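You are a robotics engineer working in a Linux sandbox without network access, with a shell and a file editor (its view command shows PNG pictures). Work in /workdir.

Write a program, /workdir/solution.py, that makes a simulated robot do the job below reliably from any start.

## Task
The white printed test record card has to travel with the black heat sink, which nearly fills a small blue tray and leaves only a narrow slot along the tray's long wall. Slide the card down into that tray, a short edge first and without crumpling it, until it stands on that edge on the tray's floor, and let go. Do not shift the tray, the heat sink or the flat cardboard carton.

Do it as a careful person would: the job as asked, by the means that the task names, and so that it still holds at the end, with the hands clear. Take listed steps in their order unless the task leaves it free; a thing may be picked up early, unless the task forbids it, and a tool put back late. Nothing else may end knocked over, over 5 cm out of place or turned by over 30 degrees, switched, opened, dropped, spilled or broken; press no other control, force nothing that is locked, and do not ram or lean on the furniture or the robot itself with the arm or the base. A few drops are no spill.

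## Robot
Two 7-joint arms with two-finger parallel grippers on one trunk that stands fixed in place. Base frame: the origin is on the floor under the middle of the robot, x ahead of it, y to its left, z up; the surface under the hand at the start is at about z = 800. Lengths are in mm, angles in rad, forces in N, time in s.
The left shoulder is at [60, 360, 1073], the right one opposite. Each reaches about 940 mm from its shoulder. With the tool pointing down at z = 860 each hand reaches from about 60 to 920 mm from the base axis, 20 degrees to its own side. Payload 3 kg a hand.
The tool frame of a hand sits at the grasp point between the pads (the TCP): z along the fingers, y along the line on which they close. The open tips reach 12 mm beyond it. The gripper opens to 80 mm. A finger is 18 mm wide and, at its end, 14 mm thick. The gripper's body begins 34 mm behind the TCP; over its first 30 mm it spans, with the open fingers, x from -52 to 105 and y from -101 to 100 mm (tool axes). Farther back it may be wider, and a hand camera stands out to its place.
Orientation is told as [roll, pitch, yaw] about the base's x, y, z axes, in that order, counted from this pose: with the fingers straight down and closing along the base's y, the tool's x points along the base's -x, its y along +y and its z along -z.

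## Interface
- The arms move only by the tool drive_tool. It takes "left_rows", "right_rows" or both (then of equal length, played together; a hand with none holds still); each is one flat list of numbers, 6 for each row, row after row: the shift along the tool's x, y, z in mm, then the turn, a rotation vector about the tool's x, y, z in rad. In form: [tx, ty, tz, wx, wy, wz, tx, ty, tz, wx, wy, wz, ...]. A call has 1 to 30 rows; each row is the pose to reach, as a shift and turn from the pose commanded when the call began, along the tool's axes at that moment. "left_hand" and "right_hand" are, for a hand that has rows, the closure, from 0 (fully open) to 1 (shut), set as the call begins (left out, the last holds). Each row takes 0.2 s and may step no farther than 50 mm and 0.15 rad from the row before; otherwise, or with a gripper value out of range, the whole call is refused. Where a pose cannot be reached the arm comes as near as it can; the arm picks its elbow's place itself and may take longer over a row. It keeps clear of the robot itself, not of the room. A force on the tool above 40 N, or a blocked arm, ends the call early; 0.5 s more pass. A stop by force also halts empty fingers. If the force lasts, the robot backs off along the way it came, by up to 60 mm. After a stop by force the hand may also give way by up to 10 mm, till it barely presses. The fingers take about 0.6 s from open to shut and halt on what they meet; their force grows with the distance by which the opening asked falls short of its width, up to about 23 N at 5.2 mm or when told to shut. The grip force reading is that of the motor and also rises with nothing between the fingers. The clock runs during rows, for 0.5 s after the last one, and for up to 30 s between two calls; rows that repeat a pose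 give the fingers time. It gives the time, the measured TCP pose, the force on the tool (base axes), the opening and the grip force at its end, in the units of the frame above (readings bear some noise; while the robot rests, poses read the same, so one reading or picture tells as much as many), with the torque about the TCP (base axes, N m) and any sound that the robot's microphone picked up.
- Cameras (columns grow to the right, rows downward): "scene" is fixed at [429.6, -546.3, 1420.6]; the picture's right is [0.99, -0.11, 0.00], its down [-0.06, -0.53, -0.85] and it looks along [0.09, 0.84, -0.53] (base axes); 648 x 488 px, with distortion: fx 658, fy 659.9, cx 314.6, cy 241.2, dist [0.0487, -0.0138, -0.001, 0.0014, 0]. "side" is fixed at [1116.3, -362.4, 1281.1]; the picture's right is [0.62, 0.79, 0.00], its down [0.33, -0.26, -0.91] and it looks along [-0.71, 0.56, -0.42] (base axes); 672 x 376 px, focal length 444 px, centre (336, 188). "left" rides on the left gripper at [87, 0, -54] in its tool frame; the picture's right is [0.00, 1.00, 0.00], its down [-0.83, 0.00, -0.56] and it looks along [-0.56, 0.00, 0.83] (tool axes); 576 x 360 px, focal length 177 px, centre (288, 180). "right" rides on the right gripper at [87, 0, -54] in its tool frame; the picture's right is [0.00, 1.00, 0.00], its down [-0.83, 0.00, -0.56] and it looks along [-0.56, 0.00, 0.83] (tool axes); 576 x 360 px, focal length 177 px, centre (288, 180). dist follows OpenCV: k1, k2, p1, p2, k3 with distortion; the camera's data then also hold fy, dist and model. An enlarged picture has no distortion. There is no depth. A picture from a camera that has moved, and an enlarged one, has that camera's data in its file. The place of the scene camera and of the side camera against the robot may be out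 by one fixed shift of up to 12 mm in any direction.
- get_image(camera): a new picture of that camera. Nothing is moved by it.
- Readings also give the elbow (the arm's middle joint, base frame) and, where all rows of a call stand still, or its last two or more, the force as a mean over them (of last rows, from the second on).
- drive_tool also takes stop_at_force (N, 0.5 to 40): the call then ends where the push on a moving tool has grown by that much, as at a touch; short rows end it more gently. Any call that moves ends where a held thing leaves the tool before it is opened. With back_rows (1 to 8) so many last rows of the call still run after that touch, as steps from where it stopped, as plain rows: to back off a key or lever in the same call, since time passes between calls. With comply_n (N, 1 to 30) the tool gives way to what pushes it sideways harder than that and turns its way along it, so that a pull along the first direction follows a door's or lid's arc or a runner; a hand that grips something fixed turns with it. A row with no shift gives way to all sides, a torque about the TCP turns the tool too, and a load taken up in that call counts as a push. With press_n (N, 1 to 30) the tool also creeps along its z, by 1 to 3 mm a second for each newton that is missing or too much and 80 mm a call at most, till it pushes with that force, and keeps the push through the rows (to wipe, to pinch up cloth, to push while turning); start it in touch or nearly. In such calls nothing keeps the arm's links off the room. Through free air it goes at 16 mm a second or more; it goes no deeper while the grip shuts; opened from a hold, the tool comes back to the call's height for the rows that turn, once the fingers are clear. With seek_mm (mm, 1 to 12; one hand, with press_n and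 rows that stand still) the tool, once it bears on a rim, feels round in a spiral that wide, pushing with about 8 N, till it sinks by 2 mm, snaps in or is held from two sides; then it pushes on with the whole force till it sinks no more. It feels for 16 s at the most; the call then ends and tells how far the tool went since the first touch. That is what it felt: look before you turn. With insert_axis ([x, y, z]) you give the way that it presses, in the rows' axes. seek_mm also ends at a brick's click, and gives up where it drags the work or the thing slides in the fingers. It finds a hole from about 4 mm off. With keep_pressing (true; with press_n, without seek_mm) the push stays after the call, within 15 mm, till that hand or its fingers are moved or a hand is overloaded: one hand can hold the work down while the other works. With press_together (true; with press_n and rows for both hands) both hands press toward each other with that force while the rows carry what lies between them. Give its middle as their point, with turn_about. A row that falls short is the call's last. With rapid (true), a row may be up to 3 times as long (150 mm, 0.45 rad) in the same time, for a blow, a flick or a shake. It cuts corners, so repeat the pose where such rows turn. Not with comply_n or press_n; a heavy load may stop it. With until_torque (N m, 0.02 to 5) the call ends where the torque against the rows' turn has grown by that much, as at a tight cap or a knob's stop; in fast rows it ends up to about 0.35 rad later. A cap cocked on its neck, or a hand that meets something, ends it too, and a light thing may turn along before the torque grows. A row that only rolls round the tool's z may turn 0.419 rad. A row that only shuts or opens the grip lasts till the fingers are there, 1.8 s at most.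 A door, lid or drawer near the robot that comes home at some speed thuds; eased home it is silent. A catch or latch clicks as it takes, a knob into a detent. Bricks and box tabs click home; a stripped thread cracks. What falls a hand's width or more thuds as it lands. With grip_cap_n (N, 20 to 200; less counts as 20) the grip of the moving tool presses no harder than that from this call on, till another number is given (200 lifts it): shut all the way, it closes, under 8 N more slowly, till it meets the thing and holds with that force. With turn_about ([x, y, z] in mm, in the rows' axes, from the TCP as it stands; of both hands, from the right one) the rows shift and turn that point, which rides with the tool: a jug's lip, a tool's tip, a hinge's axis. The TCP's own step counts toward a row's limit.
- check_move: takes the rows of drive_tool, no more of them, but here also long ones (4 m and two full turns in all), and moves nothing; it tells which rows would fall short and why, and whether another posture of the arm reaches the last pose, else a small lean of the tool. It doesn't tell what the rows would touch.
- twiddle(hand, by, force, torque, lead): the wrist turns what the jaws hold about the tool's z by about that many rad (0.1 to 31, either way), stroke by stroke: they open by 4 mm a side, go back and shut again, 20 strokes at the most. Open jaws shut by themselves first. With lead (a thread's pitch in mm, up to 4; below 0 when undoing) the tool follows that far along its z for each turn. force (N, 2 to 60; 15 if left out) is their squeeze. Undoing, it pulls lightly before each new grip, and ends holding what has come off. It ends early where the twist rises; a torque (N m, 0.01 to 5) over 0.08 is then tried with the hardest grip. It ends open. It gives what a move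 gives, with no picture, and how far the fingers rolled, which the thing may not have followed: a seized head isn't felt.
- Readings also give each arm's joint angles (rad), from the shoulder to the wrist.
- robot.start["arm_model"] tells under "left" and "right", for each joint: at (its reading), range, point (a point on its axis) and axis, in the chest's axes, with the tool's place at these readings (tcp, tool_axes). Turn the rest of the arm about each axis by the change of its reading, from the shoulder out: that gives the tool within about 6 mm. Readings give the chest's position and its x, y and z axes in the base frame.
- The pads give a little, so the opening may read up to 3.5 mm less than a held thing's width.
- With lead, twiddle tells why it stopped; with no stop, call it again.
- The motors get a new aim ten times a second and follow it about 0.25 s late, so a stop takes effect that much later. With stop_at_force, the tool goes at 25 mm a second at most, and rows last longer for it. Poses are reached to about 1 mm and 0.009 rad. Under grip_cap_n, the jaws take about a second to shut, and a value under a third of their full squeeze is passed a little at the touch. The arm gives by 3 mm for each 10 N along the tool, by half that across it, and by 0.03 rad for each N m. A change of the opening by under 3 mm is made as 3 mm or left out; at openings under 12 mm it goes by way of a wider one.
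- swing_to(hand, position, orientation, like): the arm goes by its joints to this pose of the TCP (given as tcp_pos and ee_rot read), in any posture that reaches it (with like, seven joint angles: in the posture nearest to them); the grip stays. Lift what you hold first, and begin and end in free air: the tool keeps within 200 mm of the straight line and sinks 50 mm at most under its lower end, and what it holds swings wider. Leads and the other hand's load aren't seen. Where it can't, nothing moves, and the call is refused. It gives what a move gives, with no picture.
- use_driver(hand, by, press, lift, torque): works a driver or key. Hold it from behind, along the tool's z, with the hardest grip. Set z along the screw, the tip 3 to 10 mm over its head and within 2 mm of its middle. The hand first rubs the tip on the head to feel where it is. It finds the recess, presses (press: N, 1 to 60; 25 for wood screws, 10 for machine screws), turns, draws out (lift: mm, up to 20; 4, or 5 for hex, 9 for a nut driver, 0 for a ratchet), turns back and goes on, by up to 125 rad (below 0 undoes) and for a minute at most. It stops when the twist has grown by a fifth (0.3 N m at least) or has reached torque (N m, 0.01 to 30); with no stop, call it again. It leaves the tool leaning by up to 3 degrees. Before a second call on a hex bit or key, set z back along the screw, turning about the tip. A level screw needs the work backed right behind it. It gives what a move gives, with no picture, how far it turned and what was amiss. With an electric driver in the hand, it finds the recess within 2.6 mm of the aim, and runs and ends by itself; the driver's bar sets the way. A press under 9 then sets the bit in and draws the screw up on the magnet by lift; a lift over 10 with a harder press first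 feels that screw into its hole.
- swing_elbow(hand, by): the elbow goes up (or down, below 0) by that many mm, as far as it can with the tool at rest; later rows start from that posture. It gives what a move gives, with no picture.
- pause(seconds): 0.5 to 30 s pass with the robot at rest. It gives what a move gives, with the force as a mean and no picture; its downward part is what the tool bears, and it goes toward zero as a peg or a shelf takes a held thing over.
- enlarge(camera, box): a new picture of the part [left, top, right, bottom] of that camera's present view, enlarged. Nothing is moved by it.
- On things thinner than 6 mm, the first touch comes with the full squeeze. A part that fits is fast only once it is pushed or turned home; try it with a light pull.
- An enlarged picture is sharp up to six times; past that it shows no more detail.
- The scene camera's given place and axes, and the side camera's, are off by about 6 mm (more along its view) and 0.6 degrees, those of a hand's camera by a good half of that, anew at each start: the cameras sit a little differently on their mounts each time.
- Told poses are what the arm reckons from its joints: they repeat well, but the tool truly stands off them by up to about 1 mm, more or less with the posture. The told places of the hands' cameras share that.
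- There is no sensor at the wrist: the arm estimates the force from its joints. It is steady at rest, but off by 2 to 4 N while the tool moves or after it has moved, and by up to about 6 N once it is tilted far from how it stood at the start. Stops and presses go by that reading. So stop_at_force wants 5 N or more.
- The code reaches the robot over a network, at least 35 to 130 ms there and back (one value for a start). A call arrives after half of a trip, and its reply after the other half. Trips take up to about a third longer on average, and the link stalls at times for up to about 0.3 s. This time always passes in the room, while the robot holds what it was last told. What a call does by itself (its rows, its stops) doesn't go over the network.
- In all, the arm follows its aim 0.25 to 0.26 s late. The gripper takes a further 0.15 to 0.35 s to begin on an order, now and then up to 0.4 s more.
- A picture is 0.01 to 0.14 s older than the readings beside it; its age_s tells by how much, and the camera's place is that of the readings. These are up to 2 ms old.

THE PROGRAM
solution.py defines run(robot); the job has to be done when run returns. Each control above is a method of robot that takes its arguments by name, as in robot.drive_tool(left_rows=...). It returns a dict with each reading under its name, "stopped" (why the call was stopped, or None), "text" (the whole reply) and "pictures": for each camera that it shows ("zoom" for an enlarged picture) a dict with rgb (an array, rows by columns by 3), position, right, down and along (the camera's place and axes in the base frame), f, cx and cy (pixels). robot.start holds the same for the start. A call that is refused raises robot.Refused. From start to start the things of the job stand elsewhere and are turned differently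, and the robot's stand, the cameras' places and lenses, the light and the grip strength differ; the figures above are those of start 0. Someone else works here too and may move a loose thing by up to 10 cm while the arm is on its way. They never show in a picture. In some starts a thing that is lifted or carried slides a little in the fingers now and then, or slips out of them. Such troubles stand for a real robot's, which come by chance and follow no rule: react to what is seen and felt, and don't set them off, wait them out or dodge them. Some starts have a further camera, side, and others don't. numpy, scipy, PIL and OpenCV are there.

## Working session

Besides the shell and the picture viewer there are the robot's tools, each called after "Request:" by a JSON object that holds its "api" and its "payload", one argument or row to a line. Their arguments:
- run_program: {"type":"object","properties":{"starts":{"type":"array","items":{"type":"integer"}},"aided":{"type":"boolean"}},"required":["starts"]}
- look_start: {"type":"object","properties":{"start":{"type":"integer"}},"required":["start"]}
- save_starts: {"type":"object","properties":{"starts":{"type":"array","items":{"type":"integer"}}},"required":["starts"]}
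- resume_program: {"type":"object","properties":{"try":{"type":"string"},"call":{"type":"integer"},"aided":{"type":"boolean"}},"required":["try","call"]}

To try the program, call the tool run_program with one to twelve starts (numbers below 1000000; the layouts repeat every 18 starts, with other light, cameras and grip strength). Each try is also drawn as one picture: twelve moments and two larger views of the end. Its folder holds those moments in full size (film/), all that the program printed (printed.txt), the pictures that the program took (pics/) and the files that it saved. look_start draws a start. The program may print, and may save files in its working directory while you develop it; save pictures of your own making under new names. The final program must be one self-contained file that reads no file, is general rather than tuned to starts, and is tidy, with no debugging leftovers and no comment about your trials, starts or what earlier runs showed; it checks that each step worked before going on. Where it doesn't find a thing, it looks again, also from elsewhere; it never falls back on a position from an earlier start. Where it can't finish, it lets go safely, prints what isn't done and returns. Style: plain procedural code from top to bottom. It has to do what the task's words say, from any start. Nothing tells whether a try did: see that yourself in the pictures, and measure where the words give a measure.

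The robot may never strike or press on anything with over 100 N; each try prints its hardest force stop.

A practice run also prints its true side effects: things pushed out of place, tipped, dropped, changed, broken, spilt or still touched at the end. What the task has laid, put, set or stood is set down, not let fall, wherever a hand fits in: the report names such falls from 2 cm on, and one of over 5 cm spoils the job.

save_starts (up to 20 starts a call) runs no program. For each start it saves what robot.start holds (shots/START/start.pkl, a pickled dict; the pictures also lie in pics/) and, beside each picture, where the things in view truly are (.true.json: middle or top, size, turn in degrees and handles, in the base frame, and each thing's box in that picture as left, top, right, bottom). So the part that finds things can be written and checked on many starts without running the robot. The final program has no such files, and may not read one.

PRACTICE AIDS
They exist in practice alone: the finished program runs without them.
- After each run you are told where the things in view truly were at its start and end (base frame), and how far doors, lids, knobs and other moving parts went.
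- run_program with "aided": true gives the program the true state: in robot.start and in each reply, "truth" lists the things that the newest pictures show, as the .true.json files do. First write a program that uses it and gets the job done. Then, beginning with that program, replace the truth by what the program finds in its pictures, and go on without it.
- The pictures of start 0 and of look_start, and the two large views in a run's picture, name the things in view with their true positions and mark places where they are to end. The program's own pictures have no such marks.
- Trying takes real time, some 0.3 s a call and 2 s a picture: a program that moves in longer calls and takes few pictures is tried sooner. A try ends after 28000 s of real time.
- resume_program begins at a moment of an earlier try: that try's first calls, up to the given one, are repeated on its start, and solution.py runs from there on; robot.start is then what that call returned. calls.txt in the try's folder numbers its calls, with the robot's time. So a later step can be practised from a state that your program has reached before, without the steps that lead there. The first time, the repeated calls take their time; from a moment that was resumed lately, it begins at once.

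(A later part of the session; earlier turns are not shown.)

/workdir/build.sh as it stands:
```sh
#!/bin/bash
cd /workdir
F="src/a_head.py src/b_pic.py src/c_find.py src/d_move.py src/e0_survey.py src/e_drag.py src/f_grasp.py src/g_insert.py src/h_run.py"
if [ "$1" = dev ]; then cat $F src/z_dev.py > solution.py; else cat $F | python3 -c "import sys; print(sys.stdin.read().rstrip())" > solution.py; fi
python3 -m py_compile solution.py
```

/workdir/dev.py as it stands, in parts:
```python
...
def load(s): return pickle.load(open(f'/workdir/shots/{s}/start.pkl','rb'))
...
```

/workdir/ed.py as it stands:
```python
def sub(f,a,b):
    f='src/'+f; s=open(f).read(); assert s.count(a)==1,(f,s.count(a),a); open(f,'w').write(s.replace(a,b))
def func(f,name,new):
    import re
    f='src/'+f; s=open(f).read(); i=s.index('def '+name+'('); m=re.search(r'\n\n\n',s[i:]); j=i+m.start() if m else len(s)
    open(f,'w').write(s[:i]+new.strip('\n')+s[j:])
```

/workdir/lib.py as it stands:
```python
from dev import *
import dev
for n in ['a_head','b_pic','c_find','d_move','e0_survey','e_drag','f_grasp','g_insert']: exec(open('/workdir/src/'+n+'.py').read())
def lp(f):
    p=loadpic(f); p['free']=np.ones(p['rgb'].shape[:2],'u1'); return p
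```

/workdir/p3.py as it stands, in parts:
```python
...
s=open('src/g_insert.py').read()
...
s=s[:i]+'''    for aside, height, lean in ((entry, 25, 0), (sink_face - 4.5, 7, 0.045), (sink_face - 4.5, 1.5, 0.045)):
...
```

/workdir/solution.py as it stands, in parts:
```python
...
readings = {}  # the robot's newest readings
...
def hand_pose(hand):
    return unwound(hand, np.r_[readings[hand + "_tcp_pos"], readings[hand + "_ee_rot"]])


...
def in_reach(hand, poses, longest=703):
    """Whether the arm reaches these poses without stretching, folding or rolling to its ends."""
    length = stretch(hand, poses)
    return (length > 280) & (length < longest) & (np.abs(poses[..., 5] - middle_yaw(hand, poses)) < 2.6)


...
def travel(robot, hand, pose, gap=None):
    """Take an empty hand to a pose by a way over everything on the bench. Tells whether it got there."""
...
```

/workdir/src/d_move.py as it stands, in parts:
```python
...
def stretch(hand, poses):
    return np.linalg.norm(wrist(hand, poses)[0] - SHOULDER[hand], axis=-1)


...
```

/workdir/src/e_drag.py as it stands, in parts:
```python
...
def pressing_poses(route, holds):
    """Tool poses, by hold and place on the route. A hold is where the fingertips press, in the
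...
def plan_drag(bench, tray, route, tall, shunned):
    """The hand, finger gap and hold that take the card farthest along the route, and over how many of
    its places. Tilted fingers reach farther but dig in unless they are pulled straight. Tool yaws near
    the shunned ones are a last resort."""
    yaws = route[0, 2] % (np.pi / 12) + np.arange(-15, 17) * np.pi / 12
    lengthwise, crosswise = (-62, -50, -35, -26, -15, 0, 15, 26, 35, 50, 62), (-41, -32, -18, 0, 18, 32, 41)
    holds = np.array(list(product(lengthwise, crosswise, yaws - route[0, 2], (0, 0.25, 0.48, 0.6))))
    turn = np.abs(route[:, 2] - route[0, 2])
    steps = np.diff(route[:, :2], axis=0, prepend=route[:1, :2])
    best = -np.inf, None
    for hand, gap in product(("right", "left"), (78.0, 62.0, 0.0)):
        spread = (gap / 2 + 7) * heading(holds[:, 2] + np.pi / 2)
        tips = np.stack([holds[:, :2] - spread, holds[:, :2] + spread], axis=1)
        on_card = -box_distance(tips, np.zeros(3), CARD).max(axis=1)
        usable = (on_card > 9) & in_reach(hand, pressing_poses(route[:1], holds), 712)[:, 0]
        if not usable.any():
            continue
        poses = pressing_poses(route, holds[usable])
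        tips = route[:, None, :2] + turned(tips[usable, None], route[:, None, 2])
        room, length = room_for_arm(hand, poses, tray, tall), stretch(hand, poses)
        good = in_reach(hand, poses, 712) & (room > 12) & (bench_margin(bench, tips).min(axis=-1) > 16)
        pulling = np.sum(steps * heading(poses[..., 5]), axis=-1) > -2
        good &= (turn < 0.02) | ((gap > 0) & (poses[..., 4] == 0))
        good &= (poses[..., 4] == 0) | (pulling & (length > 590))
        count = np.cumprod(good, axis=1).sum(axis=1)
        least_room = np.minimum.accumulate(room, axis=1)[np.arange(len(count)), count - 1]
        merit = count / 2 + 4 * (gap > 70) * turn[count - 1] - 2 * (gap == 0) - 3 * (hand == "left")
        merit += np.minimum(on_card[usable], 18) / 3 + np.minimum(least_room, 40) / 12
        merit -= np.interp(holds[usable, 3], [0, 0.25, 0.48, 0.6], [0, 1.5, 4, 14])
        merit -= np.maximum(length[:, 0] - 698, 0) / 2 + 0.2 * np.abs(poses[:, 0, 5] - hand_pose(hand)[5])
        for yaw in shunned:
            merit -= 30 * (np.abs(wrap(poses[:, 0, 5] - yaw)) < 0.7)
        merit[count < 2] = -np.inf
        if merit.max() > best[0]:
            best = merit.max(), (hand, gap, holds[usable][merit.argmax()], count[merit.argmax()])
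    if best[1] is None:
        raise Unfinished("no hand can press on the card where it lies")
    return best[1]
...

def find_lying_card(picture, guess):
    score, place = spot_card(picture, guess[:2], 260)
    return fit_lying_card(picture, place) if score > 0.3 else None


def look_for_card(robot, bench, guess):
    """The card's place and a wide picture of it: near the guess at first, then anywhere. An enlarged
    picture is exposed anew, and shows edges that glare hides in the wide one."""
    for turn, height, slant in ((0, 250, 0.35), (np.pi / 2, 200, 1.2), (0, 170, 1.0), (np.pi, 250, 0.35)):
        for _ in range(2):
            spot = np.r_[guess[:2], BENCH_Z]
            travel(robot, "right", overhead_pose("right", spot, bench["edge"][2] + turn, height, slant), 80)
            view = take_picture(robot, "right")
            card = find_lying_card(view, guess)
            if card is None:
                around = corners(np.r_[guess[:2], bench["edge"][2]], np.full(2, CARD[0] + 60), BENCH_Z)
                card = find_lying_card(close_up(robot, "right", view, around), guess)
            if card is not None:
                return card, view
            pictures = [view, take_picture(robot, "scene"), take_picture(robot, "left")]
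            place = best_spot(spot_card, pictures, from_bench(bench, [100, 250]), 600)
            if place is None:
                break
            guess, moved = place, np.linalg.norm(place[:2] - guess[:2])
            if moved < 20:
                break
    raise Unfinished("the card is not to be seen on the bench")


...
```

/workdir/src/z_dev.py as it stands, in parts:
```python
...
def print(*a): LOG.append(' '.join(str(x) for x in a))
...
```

Request:
{"api": "run_program", "payload": {
  "starts": [543,550,556,373,548,722,725,727,729,733,735,736],
  "aided": true
}}

```text
start 543: the program ran to its end; ended at 93 s after 55 calls; force stops 0; side effects: none; picture: runs/027_start543/film.png
truly, at the start (base frame, mm): test record card middle [811.0, -122.0, 800.0], turned -127.0 degrees; small box top [469.0, 144.0, 862.0], turned -45.0 degrees; heat sink middle [474.0, 149.0, 885.0], turned -45.0 degrees; small blue tray middle [469.0, 144.0, 885.0], turned -45.0 degrees; flat carton middle [467.0, 141.0, 829.0], turned -45.0 degrees; parts bin middle [778.0, 431.0, 863.0], turned -45.0 degrees; steel pin middle [856.0, 35.0, 804.0], turned -45.0 degrees
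truly, at the end (base frame, mm): test record card middle [453.0, 129.0, 936.0], turned 45.0 degrees; small box top [469.0, 144.0, 862.0], turned -45.0 degrees; heat sink middle [474.0, 149.0, 885.0], turned -45.0 degrees; small blue tray middle [469.0, 144.0, 885.0], turned -45.0 degrees; flat carton middle [467.0, 141.0, 829.0], turned -45.0 degrees; blue screw tray middle [651.0, 580.0, 831.0], turned -45.0 degrees
    OUTCOME down
The card stands in the slot.

start 550: the program ran to its end; ended at 125 s after 66 calls; force stops 0; side effects: none; picture: runs/027_start550/film.png
truly, at the start (base frame, mm): test record card middle [791.0, 94.0, 800.0], turned 129.0 degrees; small box top [525.0, 229.0, 862.0], turned -45.0 degrees; heat sink middle [530.0, 234.0, 885.0], turned -45.0 degrees; small blue tray middle [525.0, 229.0, 885.0], turned -45.0 degrees; flat carton middle [523.0, 227.0, 829.0], turned -45.0 degrees; blue screw tray middle [721.0, 651.0, 831.0], turned -45.0 degrees; parts bin middle [849.0, 502.0, 863.0], turned -45.0 degrees
truly, at the end (base frame, mm): test record card middle [510.0, 215.0, 936.0], turned -134.0 degrees; small box top [525.0, 229.0, 862.0], turned -45.0 degrees; heat sink middle [530.0, 234.0, 885.0], turned -45.0 degrees; small blue tray middle [525.0, 229.0, 885.0], turned -45.0 degrees; flat carton middle [523.0, 227.0, 829.0], turned -45.0 degrees
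    lying card None
    lying card None
    OUTCOME down
The card stands in the slot.

start 556: the program ran to its end; ended at 45 s after 18 calls; force stops 0; side effects: none; picture: runs/027_start556/film.png
truly, at the start (base frame, mm): test record card middle [914.0, -129.0, 800.0], turned -45.0 degrees; small box top [686.0, 121.0, 862.0], turned -45.0 degrees; heat sink middle [691.0, 126.0, 885.0], turned -45.0 degrees; small blue tray middle [686.0, 121.0, 885.0], turned -45.0 degrees; flat carton middle [684.0, 118.0, 829.0], turned -45.0 degrees
truly, at the end (base frame, mm): test record card middle [976.0, -91.0, 800.0], turned -45.0 degrees; small box top [686.0, 121.0, 862.0], turned -45.0 degrees
    lying card None
    lying card None
    lying card None
    lying card None
Not done: no hand can press on the card where it lies

start 373: the program ran to its end; ended at 124 s after 73 calls; force stops 0; side effects: none; picture: runs/027_start373/film.png
truly, at the start (base frame, mm): test record card middle [769.0, -25.0, 800.0], turned -166.0 degrees; small box top [625.0, 130.0, 862.0], turned -45.0 degrees; heat sink middle [630.0, 135.0, 885.0], turned -45.0 degrees; small blue tray middle [625.0, 130.0, 885.0], turned -45.0 degrees; flat carton middle [623.0, 128.0, 829.0], turned -45.0 degrees; parts bin middle [813.0, 467.0, 863.0], turned -45.0 degrees
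truly, at the end (base frame, mm): test record card middle [611.0, 115.0, 936.0], turned 46.0 degrees; small box top [625.0, 130.0, 862.0], turned -45.0 degrees; heat sink middle [630.0, 135.0, 885.0], turned -45.0 degrees; small blue tray middle [625.0, 130.0, 885.0], turned -45.0 degrees
    lying card None
    lying card None
    OUTCOME down
The card stands in the slot.

start 548: the program ran to its end; ended at 92 s after 55 calls; force stops 0; side effects: none; picture: runs/027_start548/film.png
truly, at the start (base frame, mm): test record card middle [845.0, -175.0, 800.0], turned 57.0 degrees; small box top [546.0, 51.0, 862.0], turned -45.0 degrees; heat sink middle [551.0, 56.0, 885.0], turned -45.0 degrees; small blue tray middle [546.0, 51.0, 885.0], turned -45.0 degrees; flat carton middle [544.0, 49.0, 829.0], turned -45.0 degrees; parts bin middle [813.0, 467.0, 863.0], turned -45.0 degrees
truly, at the end (base frame, mm): test record card middle [529.0, 37.0, 936.0], turned -135.0 degrees; small box top [546.0, 51.0, 862.0], turned -45.0 degrees; small blue tray middle [546.0, 51.0, 885.0], turned -45.0 degrees; heat sink middle [551.0, 56.0, 885.0], turned -45.0 degrees
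    OUTCOME down
The card stands in the slot.

start 722: the program ran to its end; ended at 105 s after 55 calls; force stops 0; side effects: none; picture: runs/027_start722/film.png
truly, at the start (base frame, mm): test record card middle [749.0, -105.0, 800.0], turned 140.0 degrees; small box top [629.0, 124.0, 862.0], turned -45.0 degrees; heat sink middle [634.0, 130.0, 885.0], turned -45.0 degrees; small blue tray middle [629.0, 124.0, 885.0], turned -45.0 degrees; flat carton middle [627.0, 122.0, 829.0], turned -45.0 degrees; parts bin middle [813.0, 537.0, 863.0], turned -45.0 degrees
truly, at the end (base frame, mm): test record card middle [614.0, 111.0, 936.0], turned 45.0 degrees; small box top [629.0, 124.0, 862.0], turned -45.0 degrees
    OUTCOME down
The card stands in the slot.

start 725: the program ran to its end; ended at 77 s after 45 calls; force stops 0; side effects: none; picture: runs/027_start725/film.png
truly, at the start (base frame, mm): test record card middle [742.0, -84.0, 800.0], turned -94.0 degrees; small box top [521.0, 162.0, 862.0], turned -45.0 degrees; heat sink middle [526.0, 167.0, 885.0], turned -45.0 degrees; small blue tray middle [521.0, 162.0, 885.0], turned -45.0 degrees; flat carton middle [519.0, 160.0, 829.0], turned -45.0 degrees; parts bin middle [813.0, 467.0, 863.0], turned -45.0 degrees; blue screw tray middle [686.0, 615.0, 831.0], turned -45.0 degrees
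truly, at the end (base frame, mm): test record card middle [506.0, 148.0, 936.0], turned 45.0 degrees; small box top [521.0, 162.0, 862.0], turned -45.0 degrees; heat sink middle [526.0, 167.0, 885.0], turned -45.0 degrees; small blue tray middle [521.0, 162.0, 885.0], turned -45.0 degrees; flat carton middle [519.0, 160.0, 829.0], turned -45.0 degrees
    OUTCOME down
The card stands in the slot.

start 727: the program ran to its end; ended at 101 s after 55 calls; force stops 0; side effects: none; picture: runs/027_start727/film.png
truly, at the start (base frame, mm): test record card middle [817.0, 12.0, 800.0], turned -167.0 degrees; small box top [578.0, 105.0, 862.0], turned -45.0 degrees; heat sink middle [583.0, 110.0, 885.0], turned -45.0 degrees; small blue tray middle [578.0, 105.0, 885.0], turned -45.0 degrees; flat carton middle [576.0, 103.0, 829.0], turned -45.0 degrees; parts bin middle [778.0, 502.0, 863.0], turned -45.0 degrees
truly, at the end (base frame, mm): test record card middle [563.0, 90.0, 936.0], turned 45.0 degrees; small box top [578.0, 105.0, 862.0], turned -45.0 degrees; heat sink middle [583.0, 110.0, 885.0], turned -45.0 degrees; small blue tray middle [578.0, 105.0, 885.0], turned -45.0 degrees
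    OUTCOME down
The card stands in the slot.

start 729: the program ran to its end; ended at 103 s after 65 calls; force stops 0; side effects: none; picture: runs/027_start729/film.png
truly, at the start (base frame, mm): test record card middle [849.0, -175.0, 800.0], turned 172.0 degrees; small box top [568.0, 115.0, 862.0], turned -45.0 degrees; heat sink middle [573.0, 120.0, 885.0], turned -45.0 degrees; small blue tray middle [568.0, 115.0, 885.0], turned -45.0 degrees; flat carton middle [566.0, 113.0, 829.0], turned -45.0 degrees
truly, at the end (base frame, mm): test record card middle [553.0, 100.0, 936.0], turned 45.0 degrees; small box top [568.0, 115.0, 862.0], turned -45.0 degrees; heat sink middle [573.0, 120.0, 885.0], turned -45.0 degrees; small blue tray middle [568.0, 115.0, 885.0], turned -45.0 degrees
    OUTCOME down
The card stands in the slot.

start 733: the program ran to its end; ended at 104 s after 55 calls; force stops 0; side effects: none; picture: runs/027_start733/film.png
truly, at the start (base frame, mm): test record card middle [769.0, -25.0, 800.0], turned -166.0 degrees; small box top [625.0, 130.0, 862.0], turned -45.0 degrees; heat sink middle [630.0, 135.0, 885.0], turned -45.0 degrees; small blue tray middle [625.0, 130.0, 885.0], turned -45.0 degrees; flat carton middle [623.0, 128.0, 829.0], turned -45.0 degrees
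truly, at the end (base frame, mm): test record card middle [611.0, 115.0, 936.0], turned 45.0 degrees; small box top [625.0, 130.0, 862.0], turned -45.0 degrees; heat sink middle [630.0, 135.0, 885.0], turned -45.0 degrees
    OUTCOME down
The card stands in the slot.

start 735: the program ran to its end; ended at 98 s after 61 calls; force stops 0; side effects: none; picture: runs/027_start735/film.png
truly, at the start (base frame, mm): test record card middle [700.0, -23.0, 800.0], turned 50.0 degrees; small box top [460.0, 223.0, 862.0], turned -45.0 degrees; heat sink middle [465.0, 229.0, 885.0], turned -45.0 degrees; small blue tray middle [460.0, 223.0, 885.0], turned -45.0 degrees; flat carton middle [457.0, 221.0, 829.0], turned -45.0 degrees; parts bin middle [813.0, 467.0, 863.0], turned -45.0 degrees; blue screw tray middle [686.0, 615.0, 831.0], turned -45.0 degrees
truly, at the end (base frame, mm): test record card middle [445.0, 209.0, 936.0], turned -135.0 degrees; heat sink middle [465.0, 229.0, 885.0], turned -45.0 degrees; small blue tray middle [460.0, 223.0, 885.0], turned -45.0 degrees; flat carton middle [457.0, 221.0, 829.0], turned -45.0 degrees
    lying card None
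    lying card None
    OUTCOME down
The card stands in the slot.

start 736: the program ran to its end; ended at 125 s after 67 calls; force stops 0; side effects: none; picture: runs/027_start736/film.png
truly, at the start (base frame, mm): test record card middle [914.0, -129.0, 800.0], turned -45.0 degrees; small box top [686.0, 121.0, 862.0], turned -45.0 degrees; heat sink middle [691.0, 126.0, 885.0], turned -45.0 degrees; small blue tray middle [686.0, 121.0, 885.0], turned -45.0 degrees; flat carton middle [684.0, 118.0, 829.0], turned -45.0 degrees
truly, at the end (base frame, mm): test record card middle [670.0, 108.0, 936.0], turned 45.0 degrees; small box top [686.0, 121.0, 862.0], turned -45.0 degrees
    OUTCOME down
The card stands in the slot.
```

```bash
cd /workdir && cut -c1-200 runs/027_start556/log.txt; cat t7.py; cat > t15.py <<'EOF'
from lib import *
import pickle
d=pickle.load(open('shots/0/start.pkl','rb')) if glob.glob('shots/0') else None
m=d['arm_model']['right']; print(m)
for pitch in (0,.25,.48,.6,.66,.72):
    out=[]
    for L in (703,712,716,720):
        r=np.arange(700,1000.); route=np.c_[60+r,0*r-360,0*r]
        poses=pressing_poses(route,np.array([[0,0,np.pi,pitch]]))[0]
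        out.append(r[stretch('right',poses)<L].max() if (stretch('right',poses)<L).any() else 0)
    print(pitch,out)
EOF
python3 t15.py
```

```text
true tray 399.5 570.6 885.0
    bench ('406.9 -45.25', np.float64(-297.0), np.float64(593.0))
  drive e0.8/0.004 l t=12.2 uvz 406.2 567.5 1051.3 [ 0.     0.079 -0.789] F [-1.0, -0.9, -1.1] gap 80.0 q [0.22, 0.46, 0.2, 1.47, -0.12, 1.29, -0.35] el 1320 
    [get_image left] true card uvz 738 555 800 yaw -45 tilt 0 z [800.0, 800.0]
    [enlarge left] true card uvz 738 555 800 yaw -45 tilt 0 z [800.0, 800.0]
    tray 403.4 567.8 907.1 yaw -44.70
    sink 7.202764882898144
  drive e2.0/0.003 l t=15.5 uvz -21.1 586.9 1132.0 [ 0.002  0.003 -0.   ] F [-2.3, -1.9, -0.6] gap 80.0 q [-0.11, -0.67, -0.07, 2.53, -0.05, 1.28, -0.16] el 1372 
  drive e0.4/0.004 r t=18.2 uvz 670.8 503.0 1015.0 [ 0.002 -0.202 -0.178] F [-0.1, -1.2, 0.9] gap 80.0 q [0.27, 0.85, 0.09, 0.98, -0.18, 1.14, 0.57] el 1220 
    [get_image right] true card uvz 738 555 800 yaw -45 tilt 0 z [800.0, 800.0]
    lying card None
    [enlarge right] true card uvz 738 555 800 yaw -45 tilt 0 z [800.0, 800.0]
    lying card uv 736.4 550.0 yaw -45.4
    edge v 410.1 ang -44.96 
    clutter 7 0 [(742, 756), (735, 763), (756, 756), (749, 763), (742, 770), (763, 763), (756, 770)]
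    drag right 62.0 [-15.   -18.     4.19   0.48] 9 24 tall 0
  drive e1.5/0.005 r t=28.9 uvz 722.7 533.4 846.2 [0.    0.485 3.395] F [0.2, -0.2, 0.5] gap 62.0 q [-0.02, 1.19, 0.48, 1.01, -0.69, 0.57, -2.82] el 1121 
    [get_image right] true card uvz 751 610 800 yaw -45 tilt 0 z [800.0, 800.0]
    lying card None
    [enlarge right] true card uvz 752 615 800 yaw -45 tilt 0 z [800.0, 800.0]
    lying card None
  drive e1.1/0.002 r t=30.4 uvz 722.3 533.5 880.2 [0.    0.483 3.394] F [0.8, -1.5, -1.5] gap 62.0 q [-0.03, 1.13, 0.5, 1.04, -0.68, 0.61, -2.83] el 1142 
  drive e0.3/0.005 r t=39.4 uvz 667.5 501.5 1014.6 [-0.003 -0.208 -0.166] F [0.8, -1.0, -0.3] gap 80.0 q [0.29, 0.83, 0.07, 1.02, -0.17, 1.12, 0.56] el 1227 
    [get_image right] true card uvz 754 626 800 yaw -45 tilt 0 z [800.0, 800.0]
    lying card None
    [enlarge right] true card uvz 754 626 800 yaw -45 tilt 0 z [800.0, 800.0]
    lying card uv 752.1 618.9 yaw -45.4
    edge v 410.4 ang -44.89 
    clutter 7 0 [(742, 756), (735, 763), (756, 756), (749, 763), (742, 770), (763, 763), (756, 770)]
Not done: no hand can press on the card where it lies
  drive e0.4/0.003 l t=42.4 uvz -21.0 586.8 1129.7 [ 0.002  0.003 -0.   ] F [-3.3, -0.5, 0.3] gap 80.0 q [-0.11, -0.67, -0.07, 2.54, -0.05, 1.27, -0.16] el 1372 
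  drive e1.7/0.009 r t=45.2 uvz 564.6 142.3 1130.9 [-0.002  0.    -0.009] F [1.1, -0.7, -0.9] gap 80.0 q [0.1, -0.35, 0.04, 2.29, 0.01, 1.21, 0.14] el 1398 
from lib import *
import sys,json,glob
from multiprocessing import Pool
U2=np.array([1,-1])/2**.5; V2=np.array([1,1])/2**.5
for h in PARKED: readings[h+'_tcp_pos']=PARKED[h][:3]; readings[h+'_ee_rot']=PARKED[h][3:]
def layout(s):
    st=load(s); pics={c:(readings.update({k:v for k,v in st.items() if k!='pictures'}) or with_free_view(p,c)) for c,p in st['pictures'].items()}
    bench=spot_bench([pics['left'],pics['right']])
    T={}
    for f in glob.glob(f'shots/{s}/pics/*.true.json'):
        j=json.load(open(f))
        for t in (j if isinstance(j,list) else j['things']): T[t['name']]=t
    tray=np.r_[T['small blue tray']['centre'][:2],-np.pi/4]; c=T['test record card']
    return bench,tray,np.r_[c['centre'][:2],np.radians(c['yaw'])]
def job(s):
    bench,tray,card0=layout(s); out=[]
    v0=bench['edge'][:2]@V2; ul=(bench['edge'][:2]@U2)+bench['left']
    tall=np.array([u*U2+v*V2 for u in np.arange(ul,ul+430,10) for v in (v0+470,v0+500)])
    for d,a in [(0,0)]+[(100,a) for a in np.arange(12)*np.pi/6]:
        card=card0+np.r_[d*heading(a-np.pi/4),0]; c0=card.copy()
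        rim=card[:2]+turned(outline(CARD,20)[0],card[2])
        if box_distance(rim,tray,CARTON).min()<3 or bench_margin(bench,card[:2])<25: continue
        seq=[]
        try:
            for k in range(10):
                if ready_to_grasp(bench,tray,card): break
                r=plan_route(bench,tray,card,tall); h,g,hold,n=plan_drag(bench,tray,r,tall,[]); card=r[n-1]; seq.append('%s%d/%.2f:%d'%(h[0],g,hold[3],n))
            else: seq.append('FAIL many')
        except Unfinished: seq.append('FAIL')
        out.append((s,int(c0[:2]@U2),int(c0[:2]@V2),seq))
    return s,int(tray[:2]@U2),int(tray[:2]@V2),out
with Pool(2) as P:
    for s,u,v,out in P.imap(job,map(int,sys.argv[1:])):
        print(s,'tray',u,v,len(out),out[0][1:],flush=True)
        for o in out:
            dr,dl=np.hypot(o[1]-297,o[2]+212),np.hypot(o[1]+212,o[2]-297)
            if "FAIL" in o[3][-1:] or len(o[3])>3 or dr>1880: print("    ",o[1:],"R %d L %d"%(dr,dl))
{'at': [0.23318, 0.19129, 0.09704, 1.53938, -0.0185, 1.41145, 0.33144], 'range': [[-2.86234, 2.86234], [-1.72788, 1.72788], [-2.86234, 2.86234], [0.10472, 3.03687], [-2.86234, 2.86234], [-0.57596, 3.12414], [-3.64774, 2.07694]], 'point': [[60.0, -360.0, 0.0], [60.0, -360.0, 0.0], [118.5, -346.1, 310.2], [195.0, -319.7, 294.6], [566.4, -193.6, 315.3], [566.4, -193.6, 315.3], [649.7, -164.9, 208.3]], 'axis': [[0.0, 0.0, 1.0], [-0.231, 0.973, 0.0], [0.185, 0.0439, 0.9818], [-0.3225, 0.9464, 0.0184], [0.9337, 0.3213, -0.1583], [-0.3253, 0.9456, 0.0001], [0.0004, 0.0002, -1.0]], 'slides': [False, False, False, False, False, False, False], 'tcp': [649.7, -164.9, 108.3], 'tool_axes': [[-1.0, 0.0001, -0.0004], [0.0001, 1.0, 0.0002], [0.0004, 0.0002, -1.0]]}
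0 [np.float64(788.0), np.float64(798.0), np.float64(802.0), np.float64(806.0)]
0.25 [np.float64(830.0), np.float64(839.0), np.float64(843.0), np.float64(847.0)]
0.48 [np.float64(865.0), np.float64(875.0), np.float64(879.0), np.float64(883.0)]
0.6 [np.float64(879.0), np.float64(888.0), np.float64(892.0), np.float64(896.0)]
0.66 [np.float64(885.0), np.float64(894.0), np.float64(898.0), np.float64(902.0)]
0.72 [np.float64(889.0), np.float64(898.0), np.float64(902.0), np.float64(906.0)]
```

```bash
cd /workdir && cat runs/027_start556/calls.txt | cut -c1-120; cat > p4.py <<'EOF'
from ed import *
sub('e_drag.py','(-62, -50, -35, -26, -15, 0, 15, 26, 35, 50, 62), (-41, -32, -18, 0, 18, 32, 41)','(-64, -50, -35, -26, -15, 0, 15, 26, 35, 50, 64), (-43, -32, -18, 0, 18, 32, 43)')
sub('e_drag.py','usable = (on_card > 9) & in_reach(hand, pressing_poses(route[:1], holds), 712)[:, 0]','usable = (on_card > (9 if gap else 2)) & in_reach(hand, pressing_poses(route[:1], holds), 716)[:, 0]')
sub('e_drag.py','good = in_reach(hand, poses, 712)','good = in_reach(hand, poses, 716)')
sub('e_drag.py','merit += np.minimum(on_card[usable], 18) / 3 + np.minimum(least_room, 40) / 12','merit += np.interp(on_card[usable], [2, 9, 18], [-12, 3, 6]) + np.minimum(least_room, 40) / 12')
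sub('e_drag.py','merit -= np.maximum(length[:, 0] - 698, 0) / 2 + 0.2 * np.abs(poses[:, 0, 5] - hand_pose(hand)[5])','''merit -= np.interp(length.max(axis=1, where=good, initial=0), [698, 712, 716], [0, 7, 20])
        merit -= 0.2 * np.abs(poses[:, 0, 5] - hand_pose(hand)[5])''')
EOF
python3 p4.py && ./build.sh dev && cat > resume_tail.py <<'EOF'

_run2=run
class Restart:
    def __init__(s,r):
        s.r=r; readings.update(r.start)
        for h,p in (('right',[649.5,-165,1181,0,0,0]),('left',[594.6,329,1167,0,0,0])): travel(r,h,np.array(p),80)
        pics={c:r.get_image(camera=c)['pictures'][c] for c in ('left','right','scene')}
        s.start=dict(readings,pictures=pics)
    def __getattr__(s,k): return getattr(s.r,k)
def run(robot): _run2(Restart(robot))
EOF
cat resume_tail.py >> solution.py; time python3 t7.py 16
```

```text
1 12.2 s drive_tool
2 12.3 s get_image
3 12.6 s enlarge
4 15.5 s drive_tool
5 18.2 s drive_tool
6 18.3 s get_image
7 18.9 s enlarge
8 24.2 s drive_tool
9 28.9 s drive_tool
10 29.0 s get_image
11 29.1 s enlarge
12 30.4 s drive_tool
13 35.0 s drive_tool
14 39.4 s drive_tool
15 39.5 s get_image
16 40.1 s enlarge
17 42.4 s drive_tool
18 45.2 s drive_tool
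16 tray 399 570 13 (737, 555, ['r62/0.48:10', 'r78/0.00:13', 'r62/0.00:4'])
     (837, 555, ['r0/0.60:14', 'r78/0.00:12', 'r78/0.00:5', 'r62/0.00:4']) R 938 L 1080
     (824, 605, ['FAIL']) R 972 L 1080
     (787, 641, ['FAIL']) R 983 L 1056
     (737, 655, ['FAIL']) R 972 L 1014
     (687, 641, ['r0/0.60:11', 'r78/0.00:10', 'r78/0.00:7', 'r62/0.00:4']) R 937 L 962
real	0m17.669s
user	0m17.176s
sys	0m0.657s
```

```bash
cd /workdir && cat > p5.py <<'EOF'
from ed import *
sub('e_drag.py','pressing_poses(route[:1], holds), 716)','pressing_poses(route[:1], holds), 712)')
sub('e_drag.py','good = in_reach(hand, poses, 716)','good = in_reach(hand, poses, 712)')
sub('e_drag.py','''merit -= np.interp(length.max(axis=1, where=good, initial=0), [698, 712, 716], [0, 7, 20])
        merit -= 0.2 * np.abs(poses[:, 0, 5] - hand_pose(hand)[5])''','merit -= np.maximum(length[:, 0] - 698, 0) / 2 + 0.2 * np.abs(poses[:, 0, 5] - hand_pose(hand)[5])')
EOF
python3 p5.py && ./build.sh dev && cat resume_tail.py >> solution.py
```

```text
(no output)
```

Request:
{"api": "resume_program", "payload": {
  "try": "027_start556",
  "call": 14,
  "aided": true
}}

```text
start 556: the program ran to its end; ended at 190 s after 84 calls; force stops 0; side effects: none; picture: runs/028_start556/film.png
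truly, at the start (base frame, mm): test record card middle [914.0, -129.0, 800.0], turned -45.0 degrees; small box top [686.0, 121.0, 862.0], turned -45.0 degrees; heat sink middle [691.0, 126.0, 885.0], turned -45.0 degrees; small blue tray middle [686.0, 121.0, 885.0], turned -45.0 degrees; flat carton middle [684.0, 118.0, 829.0], turned -45.0 degrees
truly, at the end (base frame, mm): test record card middle [671.0, 106.0, 936.0], turned 45.0 degrees; small box top [686.0, 121.0, 862.0], turned -45.0 degrees
    lying card None
    lying card None
    OUTCOME down
The card stands in the slot.
```

```bash
cd /workdir && cut -c1-205 runs/028_start556/log.txt | sed -n 1,75p
```

```text
  drive e0.9/0.002 r t=41.5 uvz 575.2 343.0 1181.3 [-0.002  0.     0.   ] F [0.9, -0.6, 1.4] gap 80.0 q [0.19, 0.19, 0.14, 1.54, -0.03, 1.41, 0.34] el 1368 
  drive e0.6/0.005 l t=43.4 uvz 188.0 652.6 1166.8 [ 0.002  0.005 -0.   ] F [-2.8, -0.8, 0.0] gap 80.0 q [-0.02, -0.08, 0.07, 1.92, 0.0, 1.31, 0.05] el 1395 
true tray 399.5 570.6 885.0
    bench ('408.9 -45.00', np.float64(-295.0), np.float64(599.0))
  drive e0.7/0.004 l t=51.0 uvz 407.1 573.1 1051.5 [ 0.002  0.079 -0.787] F [-2.8, -0.2, -0.9] gap 80.0 q [0.19, 0.48, 0.24, 1.45, -0.14, 1.3, -0.34] el 1317 
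    [get_image left] true card uvz 754 626 800 yaw -45 tilt 0 z [800.0, 800.0]
    [enlarge left] true card uvz 754 626 800 yaw -45 tilt 0 z [800.0, 800.0]
    tray 403.4 567.8 907.0 yaw -44.68
    sink 7.287608804785322
  drive e0.8/0.002 l t=55.0 uvz -20.6 586.5 1129.6 [ 0.    -0.002 -0.002] F [-2.3, -0.8, -0.2] gap 80.0 q [-0.15, -0.67, -0.04, 2.54, -0.03, 1.27, -0.18] el 1371 
  drive e1.8/0.002 r t=57.8 uvz 653.2 541.7 1029.2 [ 0.    -0.335 -0.042] F [-0.1, -1.8, 1.1] gap 80.0 q [0.33, 0.87, 0.08, 0.95, -0.22, 1.02, 0.5] el 1214 
    [get_image right] true card uvz 754 626 800 yaw -45 tilt 0 z [800.0, 800.0]
    lying card None
    [enlarge right] true card uvz 754 626 800 yaw -45 tilt 0 z [800.0, 800.0]
    lying card uv 753.5 620.3 yaw -45.3
    edge v 410.9 ang -44.94 
    clutter 5 0 [(742, 756), (735, 763), (756, 756), (749, 763), (763, 763)]
    drag right 0.0 [-50.   -43.     4.19   0.6 ] 11 30 tall 0
  drive e0.8/0.003 r t=68.8 uvz 703.0 577.3 844.3 [2.000e-03 6.020e-01 3.396e+00] F [1.1, -0.1, 0.8] gap 0.0 q [0.08, 1.33, 0.49, 0.8, -0.78, 0.52, -2.76] el 1078 
    [get_image right] true card uvz 754 626 800 yaw -45 tilt 0 z [800.0, 800.0]
    lying card uv 752.5 629.3 yaw -45.5
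  drive e0.3/0.003 r t=69.9 uvz 702.7 576.9 822.9 [2.000e-03 6.020e-01 3.396e+00] F [0.8, 0.1, 0.2] gap 0.0 q [0.09, 1.39, 0.48, 0.74, -0.77, 0.52, -2.77] el 1059 
  drive e12.6/0.007 r t=71.3 uvz 702.7 577.0 815.6 [-0.007  0.602  3.4  ] F [0.1, -1.3, 1.1] gap 0.0 q [0.09, 1.41, 0.49, 0.72, -0.76, 0.51, -2.8] el 1051 stopped in row 4 (right hand): the force on the to
    [get_image right] true card uvz 754 626 800 yaw -45 tilt 0 z [800.0, 800.0]
    lying card uv 753.1 629.9 yaw -45.5
  drive e2.2/0.005 r t=72.8 uvz 704.7 578.4 815.4 [2.000e-03 6.050e-01 3.396e+00] F [-4.4, -1.8, 15.6] gap 0.0 q [0.11, 1.44, 0.49, 0.66, -0.75, 0.53, -2.81] el 1042 
  drive e2.1/0.011 r t=75.4 uvz 643.5 481.5 815.2 [-2.000e-03  6.110e-01  3.401e+00] F [6.6, 0.3, 18.3] gap 0.0 q [0.06, 0.94, 0.22, 1.53, -1.01, 0.13, -2.29] el 1194 
  drive e13.1/0.021 r t=77.4 uvz 641.8 479.0 837.5 [0.    0.59  3.402] F [0.1, -0.7, -1.1] gap 0.0 q [0.02, 0.89, 0.29, 1.58, -0.98, 0.18, -2.34] el 1211 
  drive e1.1/0.006 r t=86.8 uvz 646.8 497.6 1004.7 [ 0.004 -0.099 -0.279] F [-0.1, -0.4, 0.1] gap 80.0 q [0.32, 0.86, 0.03, 0.95, -0.08, 1.25, 0.64] el 1215 
    [get_image right] true card uvz 694 528 800 yaw -45 tilt 0 z [800.0, 800.0]
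    lying card uv 691.2 521.2 yaw -45.5
    edge v 409.8 ang -44.96 
    clutter 3 0 [(742, 756), (735, 763), (749, 763)]
    drag right 78.0 [-15.   -43.     1.57   0.  ] 11 20 tall 0
  drive e1.9/0.004 r t=91.3 uvz 676.8 478.6 844.3 [-0.004 -0.002  0.78 ] F [1.0, -0.4, 1.3] gap 80.0 q [0.19, 1.1, 0.18, 0.93, -0.18, 1.12, -0.44] el 1144 
    [get_image right] true card uvz 694 528 800 yaw -45 tilt 0 z [800.0, 800.0]
    lying card None
    [enlarge right] true card uvz 694 528 800 yaw -45 tilt 0 z [800.0, 800.0]
    lying card uv 697.8 525.7 yaw -45.5
  drive e1.4/0.004 r t=92.5 uvz 676.3 477.7 819.6 [-0.004 -0.002  0.78 ] F [-0.1, 0.4, 0.9] gap 80.0 q [0.19, 1.14, 0.17, 0.93, -0.18, 1.09, -0.43] el 1132 
  drive e12.1/0.007 r t=93.9 uvz 675.5 478.1 812.8 [0.    0.007 0.772] F [0.5, -0.4, 1.5] gap 79.9 q [0.2, 1.16, 0.17, 0.9, -0.18, 1.1, -0.42] el 1125 stopped in row 4 (right hand): the force on the tool c
    [get_image right] true card uvz 694 528 800 yaw -46 tilt 0 z [800.0, 800.0]
    lying card uv 697.1 525.0 yaw -45.9
  drive e2.3/0.010 r t=95.4 uvz 676.9 480.3 812.5 [ 0.    -0.01   0.778] F [-5.4, -0.9, 16.9] gap 79.9 q [0.19, 1.16, 0.17, 0.9, -0.17, 1.08, -0.44] el 1123 
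  drive e2.7/0.011 r t=99.2 uvz 632.9 458.3 812.3 [ 0.    -0.002  0.126] F [-1.1, -5.0, 18.0] gap 79.5 q [0.28, 0.96, 0.06, 1.26, -0.06, 0.92, 0.22] el 1186 
  drive e11.9/0.011 r t=100.5 uvz 629.7 457.1 835.9 [-0.002  0.009  0.119] F [0.7, -0.8, -0.8] gap 80.0 q [0.28, 0.92, 0.06, 1.27, -0.06, 0.96, 0.23] el 1200 
  drive e0.3/0.005 r t=103.0 uvz 644.7 475.1 996.0 [ 0.005 -0.004 -0.47 ] F [0.5, -0.3, -0.4] gap 80.0 q [0.33, 0.83, -0.03, 1.01, 0.02, 1.29, 0.78] el 1226 
    [get_image right] true card uvz 676 486 800 yaw -81 tilt 0 z [800.0, 800.0]
    lying card uv 671.6 481.7 yaw -80.9
    edge v 410.0 ang -44.99 
    clutter 9 0 [(742, 756), (735, 763), (749, 763), (742, 770), (756, 770), (657, 1110), (664, 1117), (685, 1110), (678, 1117)]
    drag right 78.0 [0.   0.   2.36 0.  ] 9 12 tall 0
  drive e0.7/0.005 r t=108.1 uvz 671.4 481.0 842.6 [-0.002  0.005  0.948] F [2.1, -1.5, -0.2] gap 80.0 q [0.21, 1.1, 0.16, 0.92, -0.16, 1.13, -0.6] el 1142 
    [get_image right] true card uvz 676 486 800 yaw -81 tilt 0 z [800.0, 800.0]
    lying card uv 679.7 484.9 yaw -81.2
  drive e1.1/0.003 r t=109.2 uvz 672.2 481.8 821.7 [-0.002  0.003  0.948] F [0.5, -0.9, 0.5] gap 80.0 q [0.21, 1.15, 0.15, 0.9, -0.16, 1.11, -0.6] el 1128 
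  drive e12.0/0.007 r t=110.9 uvz 672.0 481.8 812.7 [ 0.    -0.004  0.938] F [1.1, -0.1, 0.8] gap 80.0 q [0.21, 1.16, 0.15, 0.9, -0.16, 1.09, -0.59] el 1125 stopped in row 5 (right hand): the force on the 
    [get_image right] true card uvz 675 487 800 yaw -81 tilt 0 z [800.0, 800.0]
    lying card uv 679.4 485.7 yaw -81.2
  drive e1.9/0.006 r t=112.5 uvz 672.8 483.2 812.4 [ 0.    -0.005  0.951] F [-3.0, -1.8, 16.0] gap 80.0 q [0.21, 1.17, 0.16, 0.88, -0.16, 1.1, -0.61] el 1121 
  drive e2.6/0.010 r t=115.9 uvz 668.4 450.4 812.6 [ 0.    -0.009  0.31 ] F [2.3, 1.7, 17.8] gap 79.8 q [0.24, 1.0, 0.05, 1.2, -0.05, 0.94, -0.01] el 1175 
  drive e14.2/0.020 r t=117.1 uvz 667.7 446.3 834.0 [0.002 0.011 0.298] F [1.2, -0.3, -0.4] gap 80.0 q [0.24, 0.95, 0.05, 1.22, -0.05, 0.99, -0.0] el 1189 
  drive e1.2/0.004 r t=120.5 uvz 662.2 448.1 989.3 [ 0.003  0.079 -0.784] F [1.5, -1.2, 0.2] gap 80.0 q [0.31, 0.79, -0.08, 1.08, 0.13, 1.31, 1.0] el 1236 
    [get_image right] true card uvz 674 450 800 yaw -116 tilt 0 z [800.0, 800.0]
    lying card uv 670.1 447.4 yaw 64.2
    edge v 410.6 ang -45.01 
    clutter 8 0 [(742, 756), (735, 763), (728, 770), (756, 756), (749, 763), (742, 770), (763, 763), (756, 770)]
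    drag right 62.0 [26.    0.   -0.79  0.  ] 6 6 tall 0
  drive e1.0/0.000 r t=125.1 uvz 662.1 472.0 843.5 [0.    0.    0.335] F [0.7, -0.1, 0.1] gap 62.0 q [0.26, 1.02, 0.06, 1.06, -0.06, 1.06, -0.02] el 1167 
    [get_image right] true card uvz 674 450 800 yaw -116 tilt 0 z [800.0, 800.0]
    lying card uv 675.9 447.4 yaw 64.1
  drive e0.7/0.002 r t=126.4 uvz 661.1 471.4 820.7 [0.    0.002 0.335] F [1.3, -0.6, -0.3] gap 62.0 q [0.26, 1.06, 0.06, 1.06, -0.06, 1.03, -0.02] el 1156 
  drive e12.1/0.002 r t=128.0 uvz 661.6 472.2 812.8 [0.    0.002 0.335] F [0.7, -0.4, 0.2] gap 62.0 q [0.26, 1.08, 0.06, 1.05, -0.06, 1.02, -0.02] el 1151 stopped in row 5 (right hand): the force on the to
    [get_image right] true card uvz 675 451 800 yaw -116 tilt 0 z [800.0, 800.0]
    lying card uv 676.2 447.9 yaw 64.3
```

View /workdir/runs/028_start556/film.png

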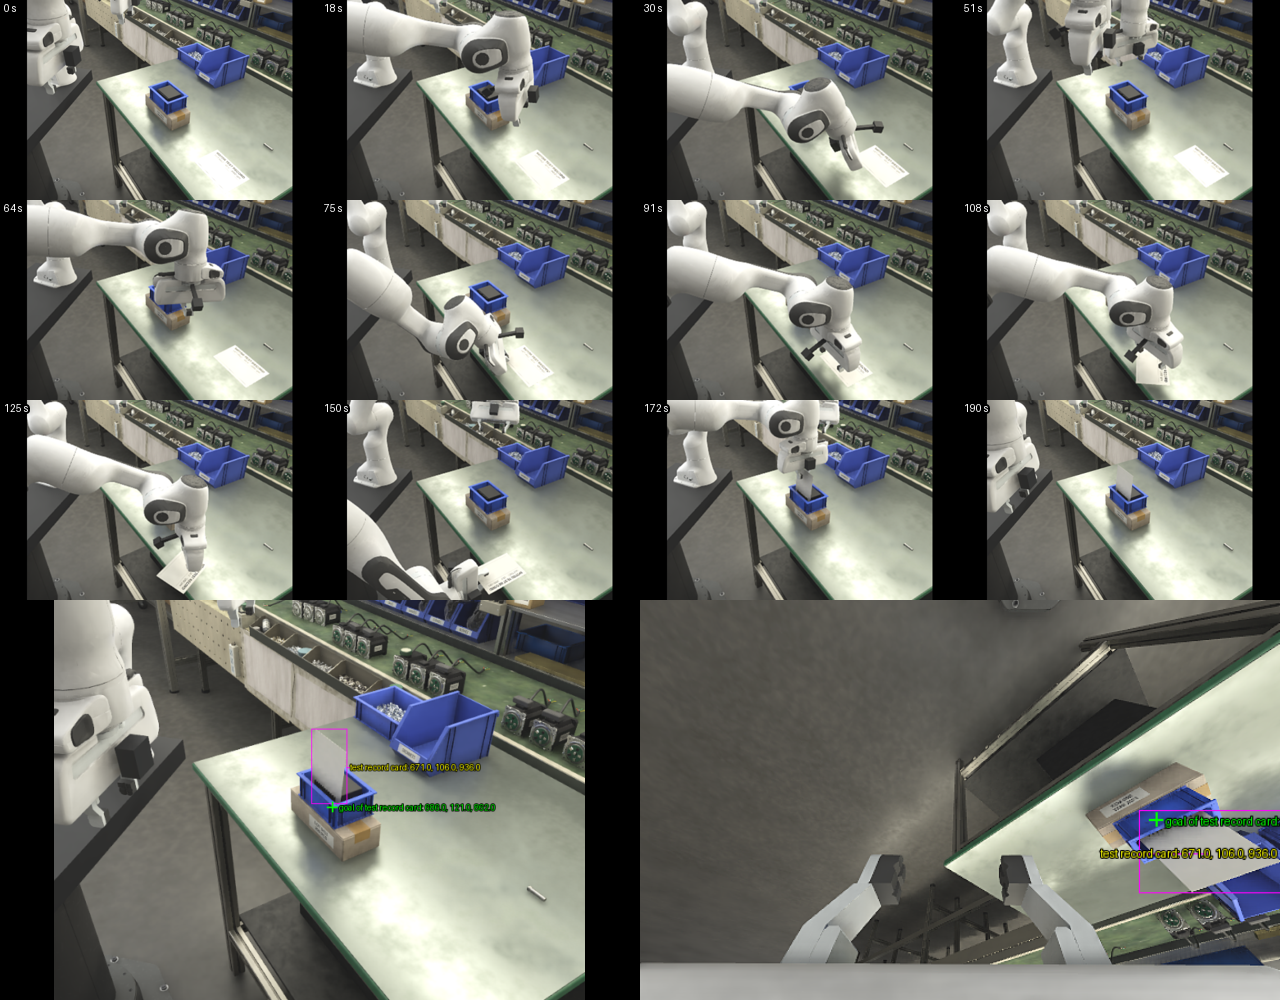

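```bash
cd /workdir && cat > p6.py <<'EOF'
from ed import *
sub('e_drag.py','''            if place is None:
                break
            guess, moved = place, np.linalg.norm(place[:2] - guess[:2])
            if moved < 20:
                break
''','''            if place is None or np.linalg.norm(place[:2] - guess[:2]) < 20:
                break
            guess = place
''')
sub('e_drag.py','''def find_lying_card(picture, guess):
''','''def find_lying_card(picture, guess):
    """The exact place of the card where it lies in the surroundings of the guess, or None."""
''')
EOF
python3 p6.py && ./build.sh && awk 'length>112' solution.py; python3 -m pyflakes solution.py 2>&1 | head; grep -n "print(\|open(\|truth" solution.py; wc -l solution.py; cp solution.py cand_v2.py; md5sum solution.py
```

```text
python3.13: No module named pyflakes
1073:        print("Looking again:", trouble)
1089:                print("The card stands in the slot.")
1093:            print("Not done: the card does not stand in the slot.")
1095:        print("Not done:", trouble)
1097 solution.py
6bd9e3fbd859d188a2b5522775073cee  solution.py
```

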